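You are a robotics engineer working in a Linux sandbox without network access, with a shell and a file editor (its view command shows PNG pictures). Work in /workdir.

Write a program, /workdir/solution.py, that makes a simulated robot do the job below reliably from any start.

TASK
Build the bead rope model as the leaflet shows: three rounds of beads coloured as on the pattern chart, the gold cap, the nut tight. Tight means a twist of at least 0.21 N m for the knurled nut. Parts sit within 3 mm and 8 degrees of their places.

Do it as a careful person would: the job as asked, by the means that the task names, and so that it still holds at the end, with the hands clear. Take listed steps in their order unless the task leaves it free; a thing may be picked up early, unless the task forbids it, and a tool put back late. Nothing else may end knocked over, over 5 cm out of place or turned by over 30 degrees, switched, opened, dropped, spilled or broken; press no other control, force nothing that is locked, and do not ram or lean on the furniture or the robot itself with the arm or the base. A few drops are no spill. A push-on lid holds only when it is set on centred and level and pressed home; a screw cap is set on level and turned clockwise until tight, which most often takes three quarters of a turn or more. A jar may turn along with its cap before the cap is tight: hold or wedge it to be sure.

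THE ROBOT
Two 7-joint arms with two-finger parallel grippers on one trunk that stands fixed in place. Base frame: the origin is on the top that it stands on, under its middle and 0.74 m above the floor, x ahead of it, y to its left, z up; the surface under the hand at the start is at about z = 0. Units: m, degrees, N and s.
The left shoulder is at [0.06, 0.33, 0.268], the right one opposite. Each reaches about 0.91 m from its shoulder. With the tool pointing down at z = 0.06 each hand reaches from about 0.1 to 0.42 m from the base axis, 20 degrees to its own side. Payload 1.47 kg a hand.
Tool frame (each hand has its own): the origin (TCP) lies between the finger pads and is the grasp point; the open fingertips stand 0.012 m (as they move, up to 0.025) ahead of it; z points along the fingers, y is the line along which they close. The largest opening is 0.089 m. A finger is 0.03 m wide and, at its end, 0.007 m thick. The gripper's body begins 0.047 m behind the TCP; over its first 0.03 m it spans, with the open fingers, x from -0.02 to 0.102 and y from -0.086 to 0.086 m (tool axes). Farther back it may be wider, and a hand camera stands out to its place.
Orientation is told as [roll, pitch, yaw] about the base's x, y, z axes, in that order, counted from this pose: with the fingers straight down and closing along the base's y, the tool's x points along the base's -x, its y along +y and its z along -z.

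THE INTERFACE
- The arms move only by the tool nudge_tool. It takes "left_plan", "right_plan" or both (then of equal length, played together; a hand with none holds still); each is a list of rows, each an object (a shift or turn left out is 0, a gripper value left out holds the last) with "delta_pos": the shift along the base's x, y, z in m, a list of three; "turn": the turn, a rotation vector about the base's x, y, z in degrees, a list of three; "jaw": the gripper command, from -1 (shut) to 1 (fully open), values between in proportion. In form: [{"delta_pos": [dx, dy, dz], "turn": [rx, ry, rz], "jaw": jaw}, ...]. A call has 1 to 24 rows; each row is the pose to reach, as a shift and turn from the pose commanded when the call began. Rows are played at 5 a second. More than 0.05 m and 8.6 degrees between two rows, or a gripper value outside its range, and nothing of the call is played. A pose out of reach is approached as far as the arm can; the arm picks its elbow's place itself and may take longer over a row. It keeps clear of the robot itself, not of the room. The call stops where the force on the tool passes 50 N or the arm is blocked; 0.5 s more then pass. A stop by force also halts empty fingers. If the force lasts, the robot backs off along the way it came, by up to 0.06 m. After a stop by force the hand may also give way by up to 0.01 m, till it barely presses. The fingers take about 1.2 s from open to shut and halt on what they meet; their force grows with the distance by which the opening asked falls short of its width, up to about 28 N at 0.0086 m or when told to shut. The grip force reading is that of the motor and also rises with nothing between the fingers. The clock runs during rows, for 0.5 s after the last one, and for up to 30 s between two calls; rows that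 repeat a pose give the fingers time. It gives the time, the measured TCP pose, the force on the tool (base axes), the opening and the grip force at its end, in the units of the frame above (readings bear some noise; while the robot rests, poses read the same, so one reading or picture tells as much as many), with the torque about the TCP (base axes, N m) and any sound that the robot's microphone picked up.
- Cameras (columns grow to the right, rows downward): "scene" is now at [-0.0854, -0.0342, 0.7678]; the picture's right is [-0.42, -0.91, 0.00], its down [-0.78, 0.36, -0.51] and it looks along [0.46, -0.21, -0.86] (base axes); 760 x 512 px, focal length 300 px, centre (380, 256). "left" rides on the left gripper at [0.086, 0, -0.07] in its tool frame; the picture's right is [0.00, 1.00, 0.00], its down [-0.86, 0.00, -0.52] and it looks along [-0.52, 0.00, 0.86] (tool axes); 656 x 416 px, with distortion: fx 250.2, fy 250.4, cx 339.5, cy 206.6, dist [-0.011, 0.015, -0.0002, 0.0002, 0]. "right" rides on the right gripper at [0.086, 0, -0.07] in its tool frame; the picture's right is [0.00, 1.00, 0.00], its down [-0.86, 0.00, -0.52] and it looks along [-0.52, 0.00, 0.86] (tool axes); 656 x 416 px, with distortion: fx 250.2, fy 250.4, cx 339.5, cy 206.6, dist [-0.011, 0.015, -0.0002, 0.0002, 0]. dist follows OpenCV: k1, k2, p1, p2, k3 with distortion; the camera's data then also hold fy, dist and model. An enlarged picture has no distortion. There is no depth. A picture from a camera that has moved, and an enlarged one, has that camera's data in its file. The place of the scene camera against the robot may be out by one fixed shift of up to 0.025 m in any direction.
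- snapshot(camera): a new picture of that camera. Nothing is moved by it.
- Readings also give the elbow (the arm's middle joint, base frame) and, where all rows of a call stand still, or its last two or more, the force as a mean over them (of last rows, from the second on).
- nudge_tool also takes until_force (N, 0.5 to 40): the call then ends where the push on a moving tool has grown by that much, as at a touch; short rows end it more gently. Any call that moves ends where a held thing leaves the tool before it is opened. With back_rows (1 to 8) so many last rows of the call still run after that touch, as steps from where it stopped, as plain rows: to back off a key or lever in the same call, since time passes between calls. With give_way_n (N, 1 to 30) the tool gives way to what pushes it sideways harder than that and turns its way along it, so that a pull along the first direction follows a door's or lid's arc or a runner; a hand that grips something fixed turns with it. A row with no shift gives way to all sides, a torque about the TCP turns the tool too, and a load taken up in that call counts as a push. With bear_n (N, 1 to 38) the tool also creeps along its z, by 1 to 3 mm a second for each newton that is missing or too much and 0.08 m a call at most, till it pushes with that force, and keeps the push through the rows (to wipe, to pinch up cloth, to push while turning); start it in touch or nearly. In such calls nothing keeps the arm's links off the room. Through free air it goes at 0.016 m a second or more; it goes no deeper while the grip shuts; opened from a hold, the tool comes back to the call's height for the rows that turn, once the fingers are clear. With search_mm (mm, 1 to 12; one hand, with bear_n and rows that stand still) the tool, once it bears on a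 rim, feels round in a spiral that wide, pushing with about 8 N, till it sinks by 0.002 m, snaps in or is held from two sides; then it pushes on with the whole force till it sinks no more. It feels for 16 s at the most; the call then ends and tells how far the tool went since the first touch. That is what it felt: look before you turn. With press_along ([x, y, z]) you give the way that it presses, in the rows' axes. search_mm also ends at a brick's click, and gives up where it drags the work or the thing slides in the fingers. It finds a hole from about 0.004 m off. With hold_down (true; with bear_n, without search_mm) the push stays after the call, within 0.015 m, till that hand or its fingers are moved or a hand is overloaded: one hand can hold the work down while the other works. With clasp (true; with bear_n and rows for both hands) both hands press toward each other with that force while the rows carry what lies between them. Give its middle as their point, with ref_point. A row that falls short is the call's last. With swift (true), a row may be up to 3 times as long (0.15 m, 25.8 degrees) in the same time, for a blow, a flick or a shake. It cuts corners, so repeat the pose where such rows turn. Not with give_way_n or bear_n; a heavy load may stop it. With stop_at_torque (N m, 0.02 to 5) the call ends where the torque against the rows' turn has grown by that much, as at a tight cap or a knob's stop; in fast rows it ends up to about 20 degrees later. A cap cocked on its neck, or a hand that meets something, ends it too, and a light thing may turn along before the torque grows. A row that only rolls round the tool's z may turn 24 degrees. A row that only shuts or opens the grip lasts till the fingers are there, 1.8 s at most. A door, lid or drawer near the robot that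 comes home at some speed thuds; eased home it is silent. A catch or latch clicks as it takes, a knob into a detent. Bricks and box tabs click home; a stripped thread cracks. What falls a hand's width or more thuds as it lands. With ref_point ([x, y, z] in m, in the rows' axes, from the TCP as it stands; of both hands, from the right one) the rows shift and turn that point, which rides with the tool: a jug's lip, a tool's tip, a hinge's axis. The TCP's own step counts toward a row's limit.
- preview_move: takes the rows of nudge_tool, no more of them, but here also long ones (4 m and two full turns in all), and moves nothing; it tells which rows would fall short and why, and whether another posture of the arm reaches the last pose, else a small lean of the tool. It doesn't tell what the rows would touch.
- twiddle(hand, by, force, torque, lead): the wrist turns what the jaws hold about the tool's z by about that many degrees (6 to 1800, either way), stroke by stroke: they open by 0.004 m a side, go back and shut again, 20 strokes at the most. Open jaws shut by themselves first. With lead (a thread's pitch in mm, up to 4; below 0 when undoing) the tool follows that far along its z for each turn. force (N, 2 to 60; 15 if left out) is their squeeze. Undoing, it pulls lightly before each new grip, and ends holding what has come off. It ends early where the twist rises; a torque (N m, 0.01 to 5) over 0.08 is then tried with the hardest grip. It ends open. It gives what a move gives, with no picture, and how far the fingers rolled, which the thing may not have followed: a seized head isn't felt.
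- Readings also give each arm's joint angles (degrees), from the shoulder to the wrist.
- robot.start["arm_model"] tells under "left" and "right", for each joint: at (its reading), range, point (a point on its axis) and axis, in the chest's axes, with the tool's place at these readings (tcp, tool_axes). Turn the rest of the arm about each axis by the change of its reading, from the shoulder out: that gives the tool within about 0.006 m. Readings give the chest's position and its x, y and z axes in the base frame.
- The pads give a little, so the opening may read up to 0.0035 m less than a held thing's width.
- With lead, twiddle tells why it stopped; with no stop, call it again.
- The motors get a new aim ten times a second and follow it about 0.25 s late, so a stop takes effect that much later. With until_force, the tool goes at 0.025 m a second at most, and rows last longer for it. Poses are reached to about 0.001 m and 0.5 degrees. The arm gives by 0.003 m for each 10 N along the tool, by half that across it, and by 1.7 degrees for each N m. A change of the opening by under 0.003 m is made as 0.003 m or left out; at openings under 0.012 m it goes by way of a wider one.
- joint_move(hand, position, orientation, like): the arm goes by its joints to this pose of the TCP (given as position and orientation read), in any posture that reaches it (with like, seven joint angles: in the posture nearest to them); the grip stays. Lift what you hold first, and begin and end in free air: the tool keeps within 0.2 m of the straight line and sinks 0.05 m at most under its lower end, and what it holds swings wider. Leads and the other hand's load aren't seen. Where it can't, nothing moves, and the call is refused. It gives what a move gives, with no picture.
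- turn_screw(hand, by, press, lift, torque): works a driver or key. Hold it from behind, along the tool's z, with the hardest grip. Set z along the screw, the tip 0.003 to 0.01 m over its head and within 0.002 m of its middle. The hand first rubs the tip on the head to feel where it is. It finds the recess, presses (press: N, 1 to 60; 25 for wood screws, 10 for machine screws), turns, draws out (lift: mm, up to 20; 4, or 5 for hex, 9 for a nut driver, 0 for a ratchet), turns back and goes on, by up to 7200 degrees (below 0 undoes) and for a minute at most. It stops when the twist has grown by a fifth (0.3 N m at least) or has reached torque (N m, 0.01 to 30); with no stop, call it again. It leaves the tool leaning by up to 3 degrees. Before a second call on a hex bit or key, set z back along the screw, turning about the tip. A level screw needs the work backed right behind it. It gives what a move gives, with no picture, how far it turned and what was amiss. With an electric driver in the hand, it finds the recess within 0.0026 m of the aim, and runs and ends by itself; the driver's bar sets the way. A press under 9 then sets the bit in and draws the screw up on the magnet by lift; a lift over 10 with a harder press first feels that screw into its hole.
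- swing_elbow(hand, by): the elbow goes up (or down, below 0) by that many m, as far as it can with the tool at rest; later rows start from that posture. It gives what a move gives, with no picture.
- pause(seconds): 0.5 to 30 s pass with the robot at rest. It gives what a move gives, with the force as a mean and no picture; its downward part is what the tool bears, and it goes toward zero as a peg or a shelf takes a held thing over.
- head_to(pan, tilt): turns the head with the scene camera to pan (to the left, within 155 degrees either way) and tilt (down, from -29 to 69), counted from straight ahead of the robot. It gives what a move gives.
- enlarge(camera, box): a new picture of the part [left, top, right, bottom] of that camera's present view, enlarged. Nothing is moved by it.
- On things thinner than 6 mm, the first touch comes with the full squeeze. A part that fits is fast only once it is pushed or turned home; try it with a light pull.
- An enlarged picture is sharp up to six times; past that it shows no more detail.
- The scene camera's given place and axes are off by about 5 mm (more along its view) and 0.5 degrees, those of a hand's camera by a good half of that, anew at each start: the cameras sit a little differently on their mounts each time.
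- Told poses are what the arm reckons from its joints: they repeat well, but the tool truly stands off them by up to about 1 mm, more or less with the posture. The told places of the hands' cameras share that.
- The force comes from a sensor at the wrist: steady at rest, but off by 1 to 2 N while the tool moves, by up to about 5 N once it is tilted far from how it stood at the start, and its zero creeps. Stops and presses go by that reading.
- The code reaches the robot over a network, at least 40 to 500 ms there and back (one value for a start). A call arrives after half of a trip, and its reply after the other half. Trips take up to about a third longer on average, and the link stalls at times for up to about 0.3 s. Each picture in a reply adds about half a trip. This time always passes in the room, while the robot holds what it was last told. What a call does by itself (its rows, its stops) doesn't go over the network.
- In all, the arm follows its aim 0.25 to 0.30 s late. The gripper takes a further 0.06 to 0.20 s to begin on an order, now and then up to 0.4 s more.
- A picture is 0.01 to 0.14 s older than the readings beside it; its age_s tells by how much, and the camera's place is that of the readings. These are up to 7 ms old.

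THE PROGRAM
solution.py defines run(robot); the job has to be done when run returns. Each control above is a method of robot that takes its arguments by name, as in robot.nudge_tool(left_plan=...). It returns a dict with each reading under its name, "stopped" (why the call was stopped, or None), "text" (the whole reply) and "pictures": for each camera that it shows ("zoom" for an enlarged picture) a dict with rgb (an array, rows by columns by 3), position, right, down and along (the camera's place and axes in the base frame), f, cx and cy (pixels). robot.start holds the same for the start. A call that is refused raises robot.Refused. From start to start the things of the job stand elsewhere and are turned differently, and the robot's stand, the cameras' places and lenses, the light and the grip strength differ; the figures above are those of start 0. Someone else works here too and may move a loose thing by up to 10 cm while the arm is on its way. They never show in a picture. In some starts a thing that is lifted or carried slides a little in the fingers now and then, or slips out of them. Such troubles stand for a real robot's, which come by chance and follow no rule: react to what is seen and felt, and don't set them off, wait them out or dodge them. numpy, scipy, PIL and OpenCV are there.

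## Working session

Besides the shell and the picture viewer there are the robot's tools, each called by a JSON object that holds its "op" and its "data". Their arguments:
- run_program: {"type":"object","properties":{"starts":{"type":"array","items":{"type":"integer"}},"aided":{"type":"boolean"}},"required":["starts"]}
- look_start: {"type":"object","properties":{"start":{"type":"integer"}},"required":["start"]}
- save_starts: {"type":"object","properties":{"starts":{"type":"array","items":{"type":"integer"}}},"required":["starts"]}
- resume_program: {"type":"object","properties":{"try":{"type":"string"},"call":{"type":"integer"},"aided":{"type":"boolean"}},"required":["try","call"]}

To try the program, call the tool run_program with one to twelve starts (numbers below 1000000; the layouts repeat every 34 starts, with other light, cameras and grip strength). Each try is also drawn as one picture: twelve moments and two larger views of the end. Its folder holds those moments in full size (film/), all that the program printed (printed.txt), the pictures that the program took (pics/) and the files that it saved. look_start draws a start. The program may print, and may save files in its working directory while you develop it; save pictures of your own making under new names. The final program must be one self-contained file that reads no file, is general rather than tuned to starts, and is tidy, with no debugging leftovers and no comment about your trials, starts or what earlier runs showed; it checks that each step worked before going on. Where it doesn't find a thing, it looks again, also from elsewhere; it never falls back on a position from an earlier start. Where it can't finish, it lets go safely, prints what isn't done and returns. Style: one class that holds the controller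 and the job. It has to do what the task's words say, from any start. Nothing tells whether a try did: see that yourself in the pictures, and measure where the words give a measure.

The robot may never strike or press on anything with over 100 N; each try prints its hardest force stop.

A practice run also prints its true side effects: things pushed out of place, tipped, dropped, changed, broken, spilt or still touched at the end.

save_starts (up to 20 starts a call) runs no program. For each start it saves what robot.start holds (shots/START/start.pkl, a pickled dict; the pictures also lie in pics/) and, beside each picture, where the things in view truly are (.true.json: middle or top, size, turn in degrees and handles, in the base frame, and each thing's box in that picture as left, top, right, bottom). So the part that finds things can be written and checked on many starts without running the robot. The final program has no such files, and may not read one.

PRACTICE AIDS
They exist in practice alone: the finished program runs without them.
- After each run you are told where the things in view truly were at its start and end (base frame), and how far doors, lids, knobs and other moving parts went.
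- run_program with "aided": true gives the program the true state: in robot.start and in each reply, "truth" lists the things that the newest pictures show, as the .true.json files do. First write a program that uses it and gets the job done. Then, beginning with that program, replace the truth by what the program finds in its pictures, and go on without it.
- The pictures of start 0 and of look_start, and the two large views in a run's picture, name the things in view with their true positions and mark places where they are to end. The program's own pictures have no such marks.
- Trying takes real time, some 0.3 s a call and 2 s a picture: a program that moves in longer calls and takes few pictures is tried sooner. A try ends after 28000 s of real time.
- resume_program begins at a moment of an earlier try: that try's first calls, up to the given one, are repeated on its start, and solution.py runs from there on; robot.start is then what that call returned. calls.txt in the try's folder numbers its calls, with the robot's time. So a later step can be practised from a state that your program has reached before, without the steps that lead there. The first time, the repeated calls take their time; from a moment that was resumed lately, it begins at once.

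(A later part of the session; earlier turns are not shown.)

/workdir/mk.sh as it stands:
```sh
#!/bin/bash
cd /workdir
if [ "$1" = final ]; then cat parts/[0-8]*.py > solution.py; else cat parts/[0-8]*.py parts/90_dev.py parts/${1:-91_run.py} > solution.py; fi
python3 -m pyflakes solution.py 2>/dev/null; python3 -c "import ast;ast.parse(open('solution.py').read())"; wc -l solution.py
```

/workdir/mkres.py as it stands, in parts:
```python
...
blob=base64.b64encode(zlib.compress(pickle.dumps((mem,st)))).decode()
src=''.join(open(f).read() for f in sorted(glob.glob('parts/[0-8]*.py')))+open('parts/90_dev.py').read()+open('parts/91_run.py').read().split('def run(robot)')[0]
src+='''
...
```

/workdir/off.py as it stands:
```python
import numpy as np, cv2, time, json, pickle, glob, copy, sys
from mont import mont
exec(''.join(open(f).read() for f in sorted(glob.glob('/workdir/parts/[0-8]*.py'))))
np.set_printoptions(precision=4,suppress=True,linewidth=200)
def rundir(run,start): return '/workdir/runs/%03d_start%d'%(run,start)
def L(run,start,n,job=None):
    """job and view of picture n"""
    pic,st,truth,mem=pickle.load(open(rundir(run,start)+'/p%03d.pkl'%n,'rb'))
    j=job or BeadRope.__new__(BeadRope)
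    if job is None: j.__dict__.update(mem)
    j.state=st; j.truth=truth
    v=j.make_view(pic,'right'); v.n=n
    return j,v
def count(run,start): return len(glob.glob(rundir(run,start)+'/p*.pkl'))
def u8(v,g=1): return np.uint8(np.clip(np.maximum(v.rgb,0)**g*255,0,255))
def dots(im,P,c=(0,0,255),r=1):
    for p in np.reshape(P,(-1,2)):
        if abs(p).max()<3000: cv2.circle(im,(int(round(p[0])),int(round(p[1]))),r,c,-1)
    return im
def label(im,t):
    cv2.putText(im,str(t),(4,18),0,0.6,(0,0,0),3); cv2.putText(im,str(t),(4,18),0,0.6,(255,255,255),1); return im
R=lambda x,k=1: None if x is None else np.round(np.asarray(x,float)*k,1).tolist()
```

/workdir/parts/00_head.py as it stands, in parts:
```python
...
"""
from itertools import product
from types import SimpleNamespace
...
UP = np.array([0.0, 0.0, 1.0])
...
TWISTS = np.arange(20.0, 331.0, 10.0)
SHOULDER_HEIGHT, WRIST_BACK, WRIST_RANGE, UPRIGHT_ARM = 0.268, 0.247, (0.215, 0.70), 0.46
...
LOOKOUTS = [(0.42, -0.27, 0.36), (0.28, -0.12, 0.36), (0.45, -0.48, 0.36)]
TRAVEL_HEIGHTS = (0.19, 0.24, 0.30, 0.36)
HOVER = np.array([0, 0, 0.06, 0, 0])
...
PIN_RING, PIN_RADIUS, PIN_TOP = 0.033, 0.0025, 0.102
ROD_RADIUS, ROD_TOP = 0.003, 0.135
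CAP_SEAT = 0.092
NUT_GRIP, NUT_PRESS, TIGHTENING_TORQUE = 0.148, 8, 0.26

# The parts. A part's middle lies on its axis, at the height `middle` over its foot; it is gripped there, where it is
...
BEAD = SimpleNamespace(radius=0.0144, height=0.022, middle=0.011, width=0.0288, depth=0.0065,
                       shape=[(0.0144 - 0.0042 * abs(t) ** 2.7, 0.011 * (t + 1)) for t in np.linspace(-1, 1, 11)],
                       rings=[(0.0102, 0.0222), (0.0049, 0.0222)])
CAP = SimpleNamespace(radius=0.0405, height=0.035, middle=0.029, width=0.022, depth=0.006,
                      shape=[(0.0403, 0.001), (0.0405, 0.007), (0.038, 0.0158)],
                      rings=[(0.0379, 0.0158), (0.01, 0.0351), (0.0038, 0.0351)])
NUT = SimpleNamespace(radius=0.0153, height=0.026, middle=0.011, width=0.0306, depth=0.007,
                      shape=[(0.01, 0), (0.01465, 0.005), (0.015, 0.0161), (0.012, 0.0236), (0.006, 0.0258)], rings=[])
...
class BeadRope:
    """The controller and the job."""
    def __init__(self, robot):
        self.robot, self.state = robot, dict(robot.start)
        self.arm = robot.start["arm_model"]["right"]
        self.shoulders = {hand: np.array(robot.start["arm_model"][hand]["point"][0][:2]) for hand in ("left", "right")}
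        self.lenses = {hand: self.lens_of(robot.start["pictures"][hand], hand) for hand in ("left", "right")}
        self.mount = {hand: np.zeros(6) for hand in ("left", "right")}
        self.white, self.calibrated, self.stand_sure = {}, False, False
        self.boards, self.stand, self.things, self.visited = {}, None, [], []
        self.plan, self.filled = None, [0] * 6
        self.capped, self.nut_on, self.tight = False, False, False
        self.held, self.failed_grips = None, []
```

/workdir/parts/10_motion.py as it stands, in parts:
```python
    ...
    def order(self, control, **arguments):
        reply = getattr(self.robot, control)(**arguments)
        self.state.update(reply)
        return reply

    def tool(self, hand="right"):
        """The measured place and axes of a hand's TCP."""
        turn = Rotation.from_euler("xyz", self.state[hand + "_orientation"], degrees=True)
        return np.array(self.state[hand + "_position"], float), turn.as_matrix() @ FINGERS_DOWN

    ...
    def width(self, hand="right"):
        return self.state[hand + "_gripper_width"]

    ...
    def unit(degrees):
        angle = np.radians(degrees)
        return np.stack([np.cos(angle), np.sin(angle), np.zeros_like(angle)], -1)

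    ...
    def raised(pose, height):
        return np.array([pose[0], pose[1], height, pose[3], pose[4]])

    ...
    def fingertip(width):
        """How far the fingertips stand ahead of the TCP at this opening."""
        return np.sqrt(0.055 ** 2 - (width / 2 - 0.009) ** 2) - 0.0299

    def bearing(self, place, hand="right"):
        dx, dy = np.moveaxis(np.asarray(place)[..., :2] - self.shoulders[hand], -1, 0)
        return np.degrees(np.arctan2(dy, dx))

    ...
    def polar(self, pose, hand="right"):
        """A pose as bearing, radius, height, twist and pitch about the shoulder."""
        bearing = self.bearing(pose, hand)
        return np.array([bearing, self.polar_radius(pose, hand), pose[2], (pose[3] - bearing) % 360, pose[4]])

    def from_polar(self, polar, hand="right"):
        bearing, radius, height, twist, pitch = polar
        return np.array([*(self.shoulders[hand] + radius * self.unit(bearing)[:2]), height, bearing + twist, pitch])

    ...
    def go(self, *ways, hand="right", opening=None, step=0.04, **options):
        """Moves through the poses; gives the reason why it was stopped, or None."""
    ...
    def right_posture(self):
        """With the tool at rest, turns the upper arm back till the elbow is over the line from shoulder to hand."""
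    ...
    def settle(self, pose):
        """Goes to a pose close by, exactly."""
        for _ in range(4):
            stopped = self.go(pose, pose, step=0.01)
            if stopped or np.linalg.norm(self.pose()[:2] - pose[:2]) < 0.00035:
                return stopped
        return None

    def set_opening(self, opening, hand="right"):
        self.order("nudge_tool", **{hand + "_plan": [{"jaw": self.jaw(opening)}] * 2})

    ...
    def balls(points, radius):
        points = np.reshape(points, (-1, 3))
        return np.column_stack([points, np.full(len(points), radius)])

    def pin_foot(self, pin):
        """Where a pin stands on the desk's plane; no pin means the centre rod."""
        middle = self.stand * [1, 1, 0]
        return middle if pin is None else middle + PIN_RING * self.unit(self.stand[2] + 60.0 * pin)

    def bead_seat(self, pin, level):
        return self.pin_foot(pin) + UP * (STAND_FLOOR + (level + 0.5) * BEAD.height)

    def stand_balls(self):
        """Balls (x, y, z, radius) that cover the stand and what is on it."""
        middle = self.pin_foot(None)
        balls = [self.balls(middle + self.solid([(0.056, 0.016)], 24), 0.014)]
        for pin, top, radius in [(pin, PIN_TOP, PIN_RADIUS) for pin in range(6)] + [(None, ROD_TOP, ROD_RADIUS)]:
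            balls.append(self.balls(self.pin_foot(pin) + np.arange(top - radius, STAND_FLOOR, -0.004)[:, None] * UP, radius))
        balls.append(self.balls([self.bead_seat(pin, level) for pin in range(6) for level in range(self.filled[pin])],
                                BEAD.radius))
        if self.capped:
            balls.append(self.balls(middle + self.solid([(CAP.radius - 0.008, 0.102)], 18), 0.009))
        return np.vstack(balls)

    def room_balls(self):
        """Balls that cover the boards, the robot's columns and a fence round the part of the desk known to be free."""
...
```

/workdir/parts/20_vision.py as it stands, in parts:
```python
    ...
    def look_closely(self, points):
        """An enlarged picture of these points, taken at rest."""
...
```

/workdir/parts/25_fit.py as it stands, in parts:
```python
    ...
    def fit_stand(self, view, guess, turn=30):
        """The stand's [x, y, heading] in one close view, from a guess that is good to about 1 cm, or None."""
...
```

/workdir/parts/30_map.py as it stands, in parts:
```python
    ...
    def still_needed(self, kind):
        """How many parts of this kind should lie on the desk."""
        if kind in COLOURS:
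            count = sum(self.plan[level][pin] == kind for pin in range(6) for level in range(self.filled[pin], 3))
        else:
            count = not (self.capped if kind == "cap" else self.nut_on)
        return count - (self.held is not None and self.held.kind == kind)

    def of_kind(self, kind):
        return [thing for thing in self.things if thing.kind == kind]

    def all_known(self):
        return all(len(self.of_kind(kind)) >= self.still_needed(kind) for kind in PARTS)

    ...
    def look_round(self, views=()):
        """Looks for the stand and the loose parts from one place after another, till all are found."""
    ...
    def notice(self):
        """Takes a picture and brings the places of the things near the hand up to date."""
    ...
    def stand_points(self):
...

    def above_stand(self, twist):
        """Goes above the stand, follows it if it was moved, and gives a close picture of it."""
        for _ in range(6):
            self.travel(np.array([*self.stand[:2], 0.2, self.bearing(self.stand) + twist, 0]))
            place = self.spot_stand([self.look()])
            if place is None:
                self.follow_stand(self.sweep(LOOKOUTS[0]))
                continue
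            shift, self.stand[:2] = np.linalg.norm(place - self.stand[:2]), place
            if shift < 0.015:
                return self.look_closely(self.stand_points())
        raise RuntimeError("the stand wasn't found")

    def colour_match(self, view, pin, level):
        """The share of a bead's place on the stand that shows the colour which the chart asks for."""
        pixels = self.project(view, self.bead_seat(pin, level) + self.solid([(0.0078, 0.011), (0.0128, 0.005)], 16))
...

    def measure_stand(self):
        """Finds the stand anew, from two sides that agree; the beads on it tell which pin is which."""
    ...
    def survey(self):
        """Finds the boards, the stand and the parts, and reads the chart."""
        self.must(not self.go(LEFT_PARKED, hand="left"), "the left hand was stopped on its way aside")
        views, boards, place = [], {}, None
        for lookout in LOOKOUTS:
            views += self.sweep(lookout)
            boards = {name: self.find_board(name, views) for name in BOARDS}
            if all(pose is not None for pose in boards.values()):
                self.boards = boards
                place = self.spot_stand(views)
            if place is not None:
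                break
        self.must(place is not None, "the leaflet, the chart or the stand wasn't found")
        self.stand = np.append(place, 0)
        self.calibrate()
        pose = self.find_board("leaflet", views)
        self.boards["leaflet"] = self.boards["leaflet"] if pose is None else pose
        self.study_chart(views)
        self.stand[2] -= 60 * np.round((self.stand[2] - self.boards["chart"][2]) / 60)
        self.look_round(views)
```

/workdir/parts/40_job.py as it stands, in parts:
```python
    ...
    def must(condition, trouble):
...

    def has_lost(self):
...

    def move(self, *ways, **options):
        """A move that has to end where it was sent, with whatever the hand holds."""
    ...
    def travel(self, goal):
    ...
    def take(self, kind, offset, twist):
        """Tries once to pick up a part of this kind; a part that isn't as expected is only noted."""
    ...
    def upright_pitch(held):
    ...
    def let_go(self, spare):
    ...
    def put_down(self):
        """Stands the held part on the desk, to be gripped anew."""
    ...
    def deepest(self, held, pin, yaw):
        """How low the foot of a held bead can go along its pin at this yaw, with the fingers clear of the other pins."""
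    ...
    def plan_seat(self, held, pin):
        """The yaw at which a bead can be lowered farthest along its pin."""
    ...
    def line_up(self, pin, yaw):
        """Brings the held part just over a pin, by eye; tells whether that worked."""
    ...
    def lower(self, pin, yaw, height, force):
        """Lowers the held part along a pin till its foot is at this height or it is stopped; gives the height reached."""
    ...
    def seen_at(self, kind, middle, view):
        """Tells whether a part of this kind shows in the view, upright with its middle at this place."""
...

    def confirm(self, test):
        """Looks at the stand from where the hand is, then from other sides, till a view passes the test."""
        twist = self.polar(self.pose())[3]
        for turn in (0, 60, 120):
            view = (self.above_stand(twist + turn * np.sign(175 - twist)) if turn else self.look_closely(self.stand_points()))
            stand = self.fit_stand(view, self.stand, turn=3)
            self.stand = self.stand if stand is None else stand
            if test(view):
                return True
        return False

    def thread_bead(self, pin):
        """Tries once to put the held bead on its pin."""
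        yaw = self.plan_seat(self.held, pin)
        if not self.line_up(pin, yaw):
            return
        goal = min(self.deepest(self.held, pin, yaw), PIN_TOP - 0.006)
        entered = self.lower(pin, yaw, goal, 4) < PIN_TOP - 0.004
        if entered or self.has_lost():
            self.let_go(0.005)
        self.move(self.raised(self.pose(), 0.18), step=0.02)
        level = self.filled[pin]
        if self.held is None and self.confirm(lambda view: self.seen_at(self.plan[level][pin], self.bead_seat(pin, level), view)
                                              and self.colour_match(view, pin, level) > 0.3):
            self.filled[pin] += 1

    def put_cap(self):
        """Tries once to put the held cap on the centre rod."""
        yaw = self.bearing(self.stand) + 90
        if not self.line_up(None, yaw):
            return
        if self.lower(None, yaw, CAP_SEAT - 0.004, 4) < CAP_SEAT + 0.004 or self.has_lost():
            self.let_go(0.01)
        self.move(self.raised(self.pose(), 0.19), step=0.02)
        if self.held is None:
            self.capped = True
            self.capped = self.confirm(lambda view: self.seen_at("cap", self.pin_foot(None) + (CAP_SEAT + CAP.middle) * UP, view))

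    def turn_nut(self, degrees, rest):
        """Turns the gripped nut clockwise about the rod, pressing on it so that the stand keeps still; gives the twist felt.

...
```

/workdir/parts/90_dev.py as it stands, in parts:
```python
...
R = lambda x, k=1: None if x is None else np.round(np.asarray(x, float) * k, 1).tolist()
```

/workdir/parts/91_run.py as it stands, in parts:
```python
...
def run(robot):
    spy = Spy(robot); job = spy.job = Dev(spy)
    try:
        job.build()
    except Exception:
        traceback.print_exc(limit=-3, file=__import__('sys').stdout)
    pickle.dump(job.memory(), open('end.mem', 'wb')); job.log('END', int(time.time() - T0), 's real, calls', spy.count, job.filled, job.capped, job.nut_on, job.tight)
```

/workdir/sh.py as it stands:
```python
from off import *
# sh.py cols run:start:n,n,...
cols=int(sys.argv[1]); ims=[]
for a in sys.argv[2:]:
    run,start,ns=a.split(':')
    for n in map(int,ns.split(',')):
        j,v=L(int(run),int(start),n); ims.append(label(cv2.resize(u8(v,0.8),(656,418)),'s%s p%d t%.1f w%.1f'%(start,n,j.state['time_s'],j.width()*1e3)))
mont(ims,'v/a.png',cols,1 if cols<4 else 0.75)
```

```bash
cd /workdir; for s in 0 4 8 13; do echo "== $s"; grep -E "turn_nut|grip_nut|twiddle|seen_at.*nut" runs/019_start$s/printed.txt | cut -c1-330; done
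```

```text
== 0
1053.8 c738 p140 turn_nut (0.03, [-0.9, 0.0, 159.6], 180.1, [-3.5, -0.5, 7.0], 0.0297, 450)
1064.7 c746 p140 grip_nut ([0.3, -0.1, 153.2], [0.0, 0.3, 0.9], [-0.05, 0.0, -0.02], [-0.5, 2.1, 1.2], 0.029, 459)
1132.1 REPLY twiddle None None | right_position: [0.485, -0.2526, 0.15] / right_wrist_force: [0.0, 0.6, 1.0] / right_mean force: [0.08, 0.57, 0.98] / right_gripper_width: 0.0441 / fingers rolled: 1050.0 / strokes: 7
1145.4 c754 p140 grip_nut ([0.2, 0.1, 149.0], [-0.2, 0.5, 0.9], [-0.08, -0.04, -0.02], [-0.4, 1.8, 1.0], 0.0287, 592)
1217.1 REPLY twiddle the twist at the wrist rose to the torque asked for None | right_position: [0.484, -0.2523, 0.1456] / right_wrist_force: [0.2, 0.8, 0.5] / right_mean force: [0.18, 0.89, 0.67] / right_gripper_width: 0.0441 / fingers rolled: 999.0 / strokes: 8 / stopped: the twist at the wrist rose to the torque asked for
1231.9 c763 p140 grip_nut ([-0.2, 0.1, 148.2], [-0.2, 0.7, 0.2], [-0.1, -0.02, -0.03], [-0.4, 0.1, 0.6], 0.0297, 716)
1233.7 c764 p140 turn_nut (0.18, [-0.1, 0.2, 148.1], 300.0, [-3.8, -0.3, 6.7], 0.0297, 718)
1235.5 c765 p140 turn_nut (0.25, [0.0, 0.2, 148.1], 275.6, [-2.6, 0.9, 6.0], 0.0297, 721)
1237.5 c766 p140 turn_nut (0.21, [0.1, 0.3, 147.2], 250.3, [0.7, 0.4, 4.9], 0.0287, 724)
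1239.4 c767 p140 turn_nut (0.44, [0.4, 0.4, 147.0], 226.0, [-3.2, -0.1, 7.6], 0.0287, 727)
1241.3 c768 p140 turn_nut (0.37, [1.0, 0.8, 146.3], 200.6, [0.1, 0.5, 5.6], 0.0297, 730)
1243.1 c769 p140 turn_nut (0.39, [1.5, -0.2, 144.6], 175.7, [0.9, 1.0, 5.4], 0.029, 733)
1247.8 c773 p141 seen_at (True, 'nut', 0.83, [0.6, 0.1, 0.4], [-0.6, -0.2])
== 4
 999.4 c786 p149 turn_nut (0.03, [0.1, 0.1, 159.8], 180.3, [-2.5, -1.0, 7.1], 0.0301, 463)
1007.1 c792 p149 grip_nut ([0.5, 0.2, 152.9], [0.5, -0.9, 0.5], [0.14, 0.08, 0.01], [1.0, -0.8, 1.0], 0.0294, 474)
1073.9 REPLY twiddle None None | right_position: [0.4759, -0.2982, 0.1507] / right_wrist_force: [0.6, -0.6, 1.5] / right_mean force: [0.74, -0.7, 1.16] / right_gripper_width: 0.0448 / fingers rolled: 1050.0 / strokes: 7
1082.5 c797 p149 grip_nut ([0.3, 0.2, 149.3], [0.6, -0.8, 1.1], [0.13, 0.11, 0.01], [0.4, 0.3, 1.4], 0.0294, 670)
1158.2 REPLY twiddle the twist at the wrist rose to the torque asked for None | right_position: [0.4758, -0.2981, 0.1459] / right_wrist_force: [0.3, -0.8, 1.0] / right_mean force: [0.45, -0.58, 0.89] / right_gripper_width: 0.0448 / fingers rolled: 999.0 / strokes: 8 / stopped: the twist at the wrist rose to the torque asked for
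1171.7 c806 p149 grip_nut ([-0.2, 0.4, 147.6], [0.5, -0.8, 1.3], [0.13, 0.1, 0.01], [1.4, 1.3, 1.3], 0.0291, 795)
1173.3 c807 p149 turn_nut (0.14, [-0.0, 0.6, 147.5], 300.0, [-2.2, 0.2, 7.3], 0.0291, 798)
1175.1 c808 p149 turn_nut (0.25, [0.1, 0.6, 147.4], 275.2, [-1.7, -0.3, 7.4], 0.0291, 801)
1176.8 c809 p149 turn_nut (0.12, [0.2, 0.3, 145.8], 250.2, [-2.2, -0.2, 7.1], 0.0294, 803)
1178.4 c810 p149 turn_nut (0.29, [0.6, 0.4, 144.8], 225.4, [0.4, -0.4, 7.4], 0.0291, 806)
1180.1 c811 p149 turn_nut (0.09, [0.3, 0.1, 142.3], 200.0, [-1.2, 0.4, 6.6], 0.0288, 809)
1191.9 c818 p149 grip_nut ([0.4, 0.3, 148.2], [0.5, -0.5, 0.8], [0.09, 0.1, 0.01], [0.1, -1.2, 1.0], 0.0294, 814)
1193.5 c819 p149 turn_nut (0.21, [0.6, -0.4, 146.9], 300.3, [-1.8, -2.3, 7.6], 0.0294, 816)
1195.2 c820 p149 turn_nut (0.26, [0.3, 0.8, 145.1], 275.3, [-0.8, -0.1, 6.4], 0.0291, 819)
1197.0 c821 p149 turn_nut (0.27, [0.2, -0.4, 142.9], 250.2, [-0.8, -2.4, 6.4], 0.0288, 821)
1201.3 c825 p150 seen_at (True, 'nut', 0.93, [0.5, 0.9, 0.5], [-0.1, -0.4])
== 8
1046.0 c698 p137 turn_nut (0.03, [-0.2, -0.1, 160.1], 180.0, [-0.8, -1.9, 7.1], 0.0299, 451)
1057.3 c706 p137 grip_nut ([0.2, 0.1, 153.6], [-0.3, -0.2, 0.4], [0.04, -0.04, 0.02], [0.7, -2.9, 0.5], 0.0297, 463)
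1122.6 REPLY twiddle None None | right_position: [0.5213, -0.1868, 0.1498] / right_wrist_force: [-0.2, 0.0, 0.2] / right_mean force: [-0.25, 0.19, 0.34] / right_gripper_width: 0.0449 / fingers rolled: 1050.0 / strokes: 7
1135.7 c714 p137 grip_nut ([-0.7, -0.5, 149.4], [-0.2, 0.0, 0.3], [0.0, -0.03, 0.01], [0.1, -2.3, 0.6], 0.0297, 599)
1208.7 REPLY twiddle the twist at the wrist rose to the torque asked for None | right_position: [0.5209, -0.1868, 0.1463] / right_wrist_force: [-0.2, -0.1, 0.1] / right_mean force: [-0.29, -0.11, 0.29] / right_gripper_width: 0.0449 / fingers rolled: 999.0 / strokes: 8 / stopped: the twist at the wrist rose to the torque asked fo
1219.7 c720 p137 grip_nut ([0.3, 0.3, 148.4], [0.0, -0.1, 0.5], [0.01, 0.0, 0.01], [0.7, 1.5, 0.5], 0.0297, 713)
1221.7 c721 p137 turn_nut (0.15, [0.4, 0.5, 148.3], 300.6, [-3.7, -0.1, 8.1], 0.0297, 716)
1223.5 c722 p137 turn_nut (0.26, [0.6, 0.5, 148.2], 275.6, [-2.4, 1.1, 7.5], 0.0297, 719)
1225.4 c723 p137 turn_nut (0.25, [0.7, -0.7, 147.4], 250.8, [-0.5, 0.5, 6.0], 0.0297, 722)
1227.2 c724 p137 turn_nut (0.43, [0.4, -0.6, 146.3], 226.0, [-1.4, 0.9, 7.2], 0.0288, 725)
1229.1 c725 p137 turn_nut (0.22, [-0.1, -0.7, 144.5], 200.7, [-0.8, 1.1, 6.5], 0.0297, 728)
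1231.0 c726 p137 turn_nut (0.33, [-0.3, -0.2, 143.3], 175.8, [-0.8, 0.8, 6.2], 0.0297, 731)
1235.7 c730 p138 seen_at (True, 'nut', 0.9, [1.1, 0.2, 0.3], [-0.2, 0.4])
== 13
 912.1 c747 p145 turn_nut (0.03, [-0.7, -0.3, 160.5], 180.2, [-3.3, -4.4, 7.9], 0.0293, 432)
 921.9 c755 p145 grip_nut ([-0.3, -0.2, 153.2], [0.7, 0.4, 0.1], [-0.05, 0.08, 0.01], [0.8, 0.3, 0.3], 0.0289, 441)
 987.3 REPLY twiddle None None | right_position: [0.3571, -0.1617, 0.1491] / right_wrist_force: [0.6, 0.2, 0.1] / right_mean force: [0.5, 0.43, -0.02] / right_gripper_width: 0.0439 / fingers rolled: 1100.0 / strokes: 7
 995.2 c763 p145 grip_nut ([-0.6, -0.1, 149.0], [0.6, 0.4, 0.1], [-0.05, 0.07, 0.0], [0.5, 0.2, 0.1], 0.0296, 599)
1057.9 REPLY twiddle None None | right_position: [0.3573, -0.1615, 0.1467] / right_wrist_force: [0.6, 0.4, -0.1] / right_mean force: [0.7, 0.42, 0.12] / right_gripper_width: 0.0445 / fingers rolled: 880.0 / strokes: 6
1065.4 c771 p145 grip_nut ([-0.6, 0.3, 147.0], [0.8, 0.5, 0.2], [-0.07, 0.1, 0.01], [0.0, -1.1, 0.3], 0.0296, 709)
1087.9 REPLY twiddle the twist at the wrist rose to the torque asked for None | right_position: [0.3577, -0.1616, 0.1469] / right_wrist_force: [0.4, 0.9, 0.0] / right_mean force: [0.58, 0.7, 0.2] / right_gripper_width: 0.0449 / fingers rolled: 63.0 / strokes: 3 / stopped: the twist at the wrist rose to the torque asked for
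1103.3 c780 p145 grip_nut ([0.2, 0.3, 147.7], [0.3, 0.8, 0.0], [-0.11, 0.01, 0.01], [0.4, 1.3, 0.3], 0.0296, 743)
1105.0 c781 p145 turn_nut (0.15, [0.2, 0.2, 147.7], 300.2, [-3.2, -1.0, 7.5], 0.0296, 745)
1106.8 c782 p145 turn_nut (0.19, [0.4, -0.3, 147.1], 275.4, [0.5, 0.4, 5.2], 0.0293, 748)
1108.4 c783 p145 turn_nut (0.36, [0.2, -0.4, 146.8], 250.4, [-0.9, -0.3, 7.6], 0.0289, 751)
1110.1 c784 p145 turn_nut (0.48, [-0.1, -0.3, 146.6], 226.0, [-1.0, -0.5, 8.4], 0.0289, 754)
1111.7 c785 p145 turn_nut (0.26, [0.1, 0.1, 145.1], 200.2, [-0.8, -0.4, 7.3], 0.0296, 757)
1115.9 c789 p146 seen_at (True, 'nut', 0.75, [0.4, 0.3, 0.4], [-0.2, -0.2])
```

```bash
cd /workdir; ls runs/019_start4 | grep -v '^p[0-9]' ; ls runs/019_start4/film | head -30; tail -5 runs/019_start4/calls.txt; cat nl.py nl2.py | head -80
```

```text
calls.txt
end.mem
film
film.png
pics
printed.txt
solution.py
00_0s.png
01_33s.png
02_80s.png
03_118s.png
04_189s.png
05_264s.png
06_403s.png
07_559s.png
08_690s.png
09_807s.png
10_995s.png
11_1202s.png
821 1197.0 s nudge_tool
822 1198.9 s nudge_tool
823 1200.2 s nudge_tool
824 1201.3 s pause
825 1201.4 s enlarge
import sys,re
L=[l for l in open(sys.argv[1]) if 'turn_nut' in l]
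a,b,k=map(int,sys.argv[2:5])
print(len(L))
for l in L[a:b:k]:
    l=re.sub(r'np.float64\((\d+)\.\d*\)',r'\1',l); print(re.sub(r' p\d+ turn_nut','',l).replace(', ',',').rstrip()[:130])
import sys,re
import numpy as np
for f in sys.argv[2:]:
    L=[l for l in open(f) if 'turn_nut' in l or 'twist_felt' in l or 'heard' in l or ' lower (None' in l]
    out=[]; tot=0; last=None; n=0; big=0
    for l in L:
        if 'heard' in l: out.append('\nHEARD '+l.split()[0]+l.split('heard')[1][:30].strip()); continue
        if ' lower ' in l: out.append('\n'+l.split('lower')[1].strip()+'\n'); continue
        v=eval(l[l.index(' (')+1:])
        if 'turn_nut' in l:
            if last is not None: tot+= (last-v[3]) if v[3]<=last+1 else 325-v[3]
            last=v[3]
            if v[5][2]>0.065 or v[0]: big+=1
            if 0<big<=int(sys.argv[1]) : out.append('%d:%s%.2f/%d/%.1f'%(tot,'S' if v[0] else '',v[5][2],np.hypot(*v[4][:2]),v[2][2]))
    print(f,' '.join(out))
    print('max',max(eval(l[l.index(' (')+1:])[5][2] for l in L if 'turn_nut' in l))
```

View /workdir/runs/019_start4/film.png

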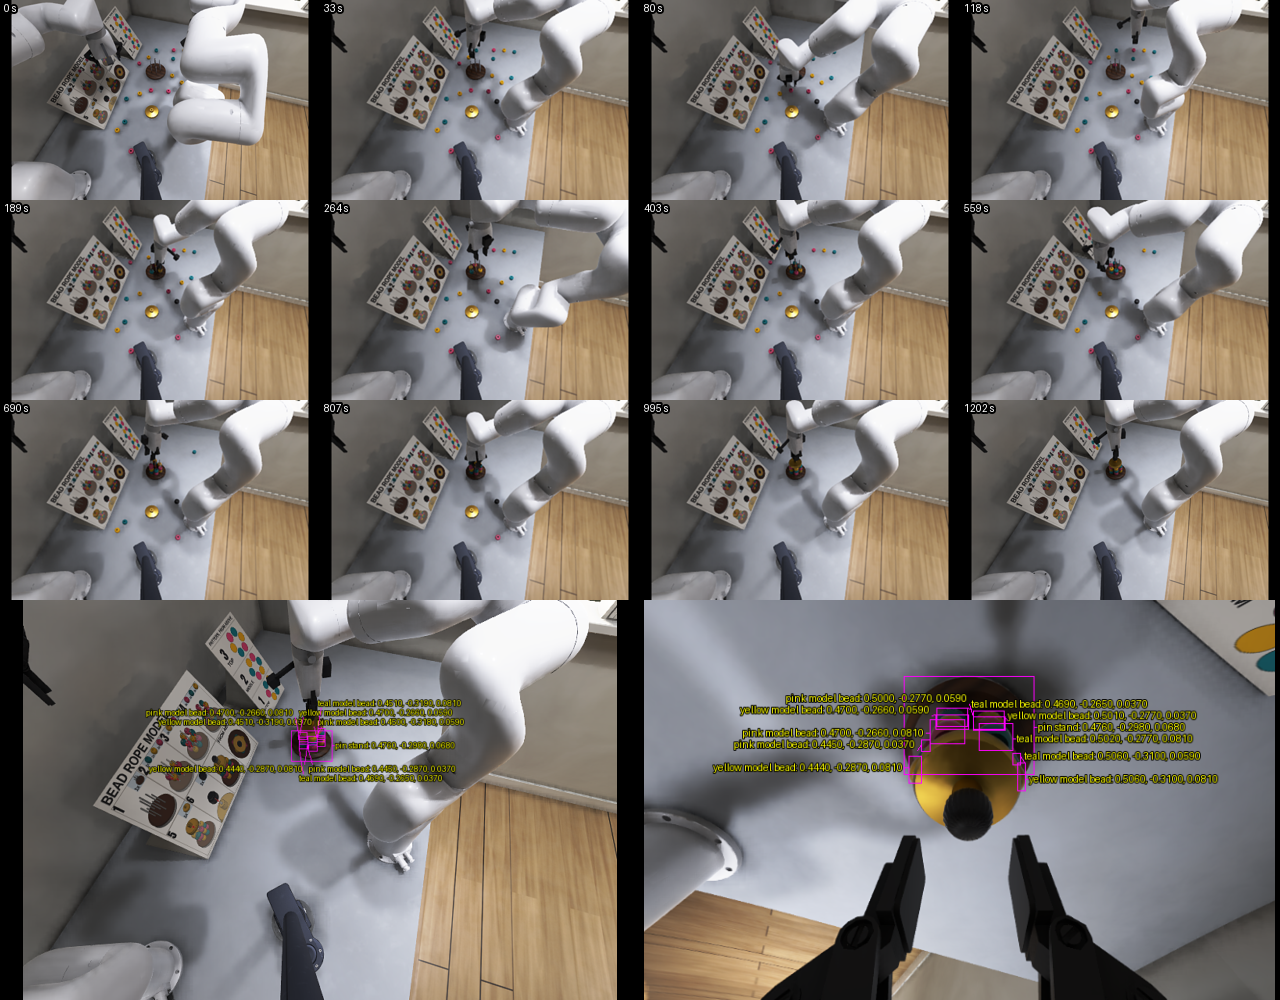

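```bash
cd /workdir; cp -r parts parts_019; python3 - <<'EOF'
import re
p='parts/40_job.py'; s=open(p).read()
a=s.index('    def confirm(self, test):')
s=s[:a]+'''    def confirm(self, test):
        """Looks at the stand from above, from one side after another, till a view passes the test."""
        twist = self.polar(self.pose())[3]
        for turn in (0, 60, 120):
            if turn or np.linalg.norm(self.pose()[:3] - np.append(self.stand[:2], VIEW_HEIGHT)) > 0.06:
                view = self.above_stand(twist + turn * np.sign(175 - twist))
            else:
                view = self.look_closely(self.stand_points())
            stand = self.fit_stand(view, self.stand, turn=3)
            self.stand = self.stand if stand is None else stand
            if test(view):
                return True
        return False

    def check_bead(self, pin):
        """Counts the next bead of a pin as put on if it shows there."""
        level = self.filled[pin]
        self.filled[pin] += self.confirm(lambda view: self.seen_at(self.plan[level][pin], self.bead_seat(pin, level), view)
                                         and self.colour_match(view, pin, level) > 0.3)

    def check_cap(self):
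        self.capped = True
        self.capped = self.confirm(lambda view: self.seen_at("cap", self.pin_foot(None) + (CAP_SEAT + CAP.middle) * UP, view))

    def check_nut(self):
        """Looks for the nut on the rod: on the cap if it was run down, else anywhere along the thread."""
        middles = self.pin_foot(None) + UP * (NUT_SEAT + NUT.middle + np.array([[0] if self.snug else [0.005, 0.001]]).T)
        self.nut_on = True
        self.nut_on = self.confirm(lambda view: any(self.seen_at("nut", np.append(self.stand[:2], z), view) for z in middles[:, 2]))
        self.snug = self.snug and self.nut_on

    def thread_bead(self, pin):
        """Tries once to put the held bead on its pin."""
        yaw = self.plan_seat(self.held, pin)
        if not self.line_up(pin, yaw):
            return
        goal = min(self.deepest(self.held, pin, yaw), PIN_TOP - 0.006)
        entered = self.lower(pin, yaw, goal, 4) < PIN_TOP - 0.004
        if entered or self.has_lost():
            self.let_go(0.005)
        self.move(self.raised(self.pose(), 0.18), step=0.02)
        if self.held is None:
            self.check_bead(pin)

    def put_cap(self):
        """Tries once to put the held cap on the centre rod."""
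        yaw = self.bearing(self.stand) + 90
        if not self.line_up(None, yaw):
            return
        if self.lower(None, yaw, CAP_SEAT - 0.004, 4) < CAP_SEAT + 0.004 or self.has_lost():
            self.let_go(0.01)
        self.move(self.raised(self.pose(), VIEW_HEIGHT), step=0.02)
        if self.held is None:
            self.check_cap()

    # ------------------------------------------------------------------ the nut

    def turn_nut(self, degrees, rest):
        """Turns the gripped nut clockwise about the rod, pressing on it so that the stand keeps still; gives the twist felt.

        The hand yields to sideways forces; rest is the reading from before the nut bore on anything.
        """
        rod = (self.pin_foot(None) - self.tool()[0]) * [1, 1, 0]
        shift = 0.00012 * np.subtract(self.state["right_wrist_force"], rest["right_wrist_force"]) * [1, 1, 0]
        rows = [{"turn": [0, 0, -angle], "delta_pos": shift.tolist()} for angle in range(5, degrees + 1, 5)]
        reply = self.order("nudge_tool", right_plan=rows, ref_point=rod.tolist(), bear_n=NUT_PRESS)
        self.must(not reply["stopped"], f"the hand was stopped while turning the nut: {reply['stopped']}")
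        return reply["right_ft_torque"][2] - rest["right_ft_torque"][2]

    def leave_nut(self):
        self.set_opening(NUT.width + 0.012)
        self.move(self.raised(self.pose(), VIEW_HEIGHT), step=0.02)
        self.right_posture()
        self.check_nut()

    def put_nut(self):
        """Tries once to set the held nut on the rod and to start it on the thread."""
        yaw = self.bearing(self.stand) + 270
        if not self.line_up(None, yaw):
            return
        rest = dict(self.state)
        if self.lower(None, yaw, NUT_SEAT - 0.003, 4) < ROD_TOP - 0.0015 and not self.has_lost():
            self.held, self.nut_on = None, True
            self.turn_nut(90, rest)
            self.leave_nut()
        else:
            self.move(self.raised(self.pose(), VIEW_HEIGHT), step=0.02)

    def grip_nut(self, twist):
        """Grips the nut on the rod from above; gives the reading from just before."""
        self.travel(np.array([*self.stand[:2], VIEW_HEIGHT, self.bearing(self.stand) + twist, 0]))
        stand = self.fit_stand(self.look_closely(self.stand_points()), self.stand, turn=3)
        self.stand_sure = stand is not None
        self.must(self.stand_sure, "the stand isn't where it was")
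        self.stand = stand
        pose = np.array([*stand[:2], NUT_GRIP, self.bearing(stand) + twist, 0])
        self.move(pose + HOVER / 2, opening=NUT.width + 0.01)
        self.move(pose, step=0.005, until_force=6)
        self.must(not self.settle(pose), "the hand was stopped at the nut")
        rest = self.order("pause", seconds=0.5)
        self.set_opening(NUT.width - 0.012)
        self.must(abs(self.width() - NUT.width) < 0.004, "the nut isn't between the fingers")
        return rest

    def run_down_nut(self):
        """Spins the nut down the thread for some turns, or till it is snug."""
        self.grip_nut(180)
        self.snug = bool(self.order("twiddle", hand="right", by=1800, force=15, torque=0.07, lead=1)["stopped"])
        self.leave_nut()

    def tighten_nut(self):
        """Turns the snug nut on in short steps, till it has borne well over the twist asked for or the pads slide off."""
        rest, felt = self.grip_nut(TWISTS[-1] - 5), []
        while len(felt) < 12 and self.pose()[2] > NUT_GRIP - 0.005 and not self.nut_bore(AMPLE_TWIST, 3):
            felt.append(self.turn_nut(25, rest))
            self.twists.append(felt[-1])
        self.leave_nut()

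    def nut_bore(self, twist, times):
        return sum(felt >= twist for felt in self.twists) >= times

    def is_tight(self):
        """Tells whether the nut has borne an ample twist or, in many steps, at least a sufficient one."""
        return self.snug and (self.nut_bore(AMPLE_TWIST, 3) or len(self.twists) >= 15 and self.nut_bore(TIGHT_TWIST, 3))

    # ------------------------------------------------------------------ the job

    def fetch(self, kind, pin):
        """Tries once to pick up a part, with the grip that suits its place on the stand."""
        offset, twist = 0.0, 180.0
        if pin is not None:
            depth = self.fingertip(BEAD.width) - BEAD.depth
            yaw = self.plan_seat(SimpleNamespace(kind=kind, middle=np.array([-0.002, 0, depth]), axis=-UP), pin)
            offset = 0.005 * np.sign(self.unit(yaw) @ (self.pin_foot(pin) - self.pin_foot(None)))
            twist = (yaw - self.bearing(self.stand)) % 360
        self.take(kind, offset, twist)
        if self.held is not None and abs(self.upright_pitch(self.held)) > 13:
            self.put_down()

    def add(self, kind, pin, put_on, check):
        """Tries once to fetch a part and to put it on. One that is missing on the desk is also sought on the stand."""
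        if self.held is None:
            if not self.all_known():
                self.look_round()
            needed = self.still_needed(kind)
            if len(self.of_kind(kind)) < needed:
                check()
            if self.still_needed(kind) == needed and self.stand_sure:
                self.fetch(kind, pin)
        if self.held is not None:
            put_on()

    def fasten_nut(self):
        """Takes the nut one stage farther."""
        if not self.nut_on:
            self.twists = []
            self.add("nut", None, self.put_nut, self.check_nut)
        elif not self.snug:
            self.run_down_nut()
        else:
            self.tighten_nut()

    def recover(self):
        """Gets the hand clear after a mishap and looks at what lies under it."""
        if self.has_lost() or self.nut_on:
            self.let_go(0.03)
        self.go(self.raised(self.pose(), max(self.pose()[2], VIEW_HEIGHT)), step=0.02)
        if self.plan is not None:
            self.notice()
            if abs(self.state["right_joint angles"][2]) > 60:
                self.travel(self.from_polar([0, UPRIGHT_ARM, TRAVEL_HEIGHTS[-1], self.polar(self.pose())[3], 0]))

    def persist(self, step, done, tries=16):
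        """Repeats a step, recovering from each mishap, till it is seen to be done; tells whether it is."""
        troubled = False
        for _ in range(tries):
            try:
                if troubled:
                    troubled = False
                    self.recover()
                if self.plan is not None and not self.stand_sure:
                    self.measure_stand()
                if not done():
                    step()
                if done():
                    return True
            except (RuntimeError, self.robot.Refused) as trouble:
                print(f"Trying again: {trouble}")
                troubled = True
        return False

    def build(self):
        """Takes the leaflet's steps in their order, up to the first that can't be done."""
        if not self.persist(self.survey, lambda: self.plan is not None, tries=3):
            return
        for level, pin in product(range(3), (0, 2, 4, 1, 3, 5)):
            step = partial(self.add, self.plan[level][pin], pin, partial(self.thread_bead, pin), partial(self.check_bead, pin))
            if not self.persist(step, lambda: self.filled[pin] > level):
                return
        if self.persist(partial(self.add, "cap", None, self.put_cap, self.check_cap), lambda: self.capped):
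            self.persist(self.fasten_nut, self.is_tight, tries=24)

    def finish(self):
        """Puts down what the hand may still hold, lifts it clear and tells what isn't done."""
        def lift_clear():
            self.recover()
            if self.held is not None:
                self.put_down()
            self.go(self.raised(self.pose(), max(self.pose()[2], TRAVEL_HEIGHTS[2])))

        self.stand_sure = True
        self.persist(lift_clear, lambda: self.held is None and self.pose()[2] > TRAVEL_HEIGHTS[1], tries=4)
        steps = {f"round {level + 1} of the beads": min(self.filled) > level for level in range(3)}
        steps.update({"the gold cap": self.capped, "the nut on the rod": self.nut_on, "the nut tight": self.is_tight()})
        missing = [name for name, done in steps.items() if not done]
        print("Not done: " + ", ".join(missing) if missing else "The bead rope model is built and its nut is tight.")


def run(robot):
    job = BeadRope(robot)
    job.build()
    job.finish()
'''
s=s.replace('''        middles = self.pin_foot(None) + UP * (NUT_SEAT + NUT.middle + np.array([[0] if self.snug else [0.005, 0.001]]).T)
        self.nut_on = True
        self.nut_on = self.confirm(lambda view: any(self.seen_at("nut", np.append(self.stand[:2], z), view) for z in middles[:, 2]))
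''','''        heights = NUT_SEAT + NUT.middle + np.array([0] if self.snug else [0.005, 0.001])
        self.nut_on = self.confirm(lambda view: any(self.seen_at("nut", self.pin_foot(None) + z * UP, view) for z in heights))
''')
open(p,'w').write(s)

p='parts/00_head.py'; s=open(p).read()
s=s.replace('from itertools import product','from functools import partial\nfrom itertools import product')
s=s.replace('''CAP_SEAT = 0.092
NUT_GRIP, NUT_PRESS, TIGHTENING_TORQUE = 0.148, 8, 0.26
''','''CAP_SEAT, NUT_SEAT, VIEW_HEIGHT = 0.092, 0.127, 0.2

# The nut: the TCP's height on it, the push (N) that keeps the stand from turning along, and twists (N m) that exceed
# the 0.21 asked for by the sensor's noise and by a good margin.
NUT_GRIP, NUT_PRESS = 0.149, 8
TIGHT_TWIST, AMPLE_TWIST = 0.225, 0.26
''')
s=s.replace('''        self.capped, self.nut_on, self.tight = False, False, False
''','''        self.capped, self.nut_on, self.snug, self.twists = False, False, False, []
''')
s=s.replace('''self.things, self.visited = {}, None, [], []
''','''self.things, self.visited = {}, None, [], []
        self.lookouts = list(LOOKOUTS)
''')
open(p,'w').write(s)

p='parts/30_map.py'; s=open(p).read()
s=s.replace('self.travel(np.array([*self.stand[:2], 0.2, self','self.travel(np.array([*self.stand[:2], VIEW_HEIGHT, self')
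s=s.replace('''        views, boards, place = [], {}, None
        for lookout in LOOKOUTS:
''','''        views, place, self.stand = [], None, None
        lookouts, self.lookouts = self.lookouts, self.lookouts[1:] + self.lookouts[:1]
        for lookout in lookouts:
''')
open(p,'w').write(s)

p='parts/10_motion.py'; s=open(p).read()
s=s.replace('''0.102)], 18), 0.009))
''','''0.102)], 18), 0.009))
        if self.nut_on:
            balls.append(self.balls(middle + (NUT_SEAT + NUT.radius) * UP, NUT.radius))
''')
open(p,'w').write(s)

p='parts/91_run.py'; s=open(p).read()
s=s.replace("        job.build()\n","        job.build()\n        job.finish()\n").replace("job.nut_on, job.tight)","job.nut_on, job.is_tight(), R(job.twists, 100))")
open(p,'w').write(s)
EOF
grep -n "study_chart" -A22 parts/30_map.py | sed -n 1,60p | tail -32; nproc
```

```text
140:    def study_chart(self, views):
141-        """Reads the chart from close in front of it."""
142-        dots = self.board_points(self.boards["chart"], CHART_DOTS.reshape(-1, 2))
143-        close = []
144-        for distance, side in ((0.15, 0), (0.18, -0.08), (0.2, 0.08)):
145-            place = (self.boards["chart"] * [1, 1, 0] + 0.39 * UP - distance * self.unit(self.boards["chart"][2] + 90)
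146-                     + side * self.unit(self.boards["chart"][2]))
147-            poses = np.array([self.drawn_in(np.array([*place, self.bearing(place) + twist, 0])) for twist in TWISTS])
148-            sights = [self.view_from((pose[:3], self.axes_of(pose)), self.width()) for pose in poses]
149-            hidden = [(~self.unmasked(sight, self.project(sight, dots), sight.fingers, 15)).sum()
150-                      + np.linalg.norm(self.project(sight, dots) - sight.centre, axis=1).mean() / sight.f for sight in sights]
151-            self.travel(poses[np.argmin(hidden)])
152-            close.append(self.look_closely(self.board_corners("chart")[:4]))
153-            pose = self.find_board("chart", views + close)
154-            self.boards["chart"] = self.boards["chart"] if pose is None else pose
155-            self.plan = self.read_chart(close)
156-            if self.plan is not None:
157-                return
158-        raise RuntimeError("the chart couldn't be read")
159-
160-    def survey(self):
161-        """Finds the boards, the stand and the parts, and reads the chart."""
162-        self.must(not self.go(LEFT_PARKED, hand="left"), "the left hand was stopped on its way aside")
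--
178:        self.study_chart(views)
179-        self.stand[2] -= 60 * np.round((self.stand[2] - self.boards["chart"][2]) / 60)
180-        self.look_round(views)
181-
2
```

```bash
cd /workdir; ./mk.sh; rm -f v/a.png; python3 sh.py 2 19:4:14,15 ; ls v | head -50; ls start0/pics
```

```text
1557 solution.py
a.png
b.png
c.png
000_left.json
000_left.png
000_right.json
000_right.png
000_scene.json
000_scene.png
```

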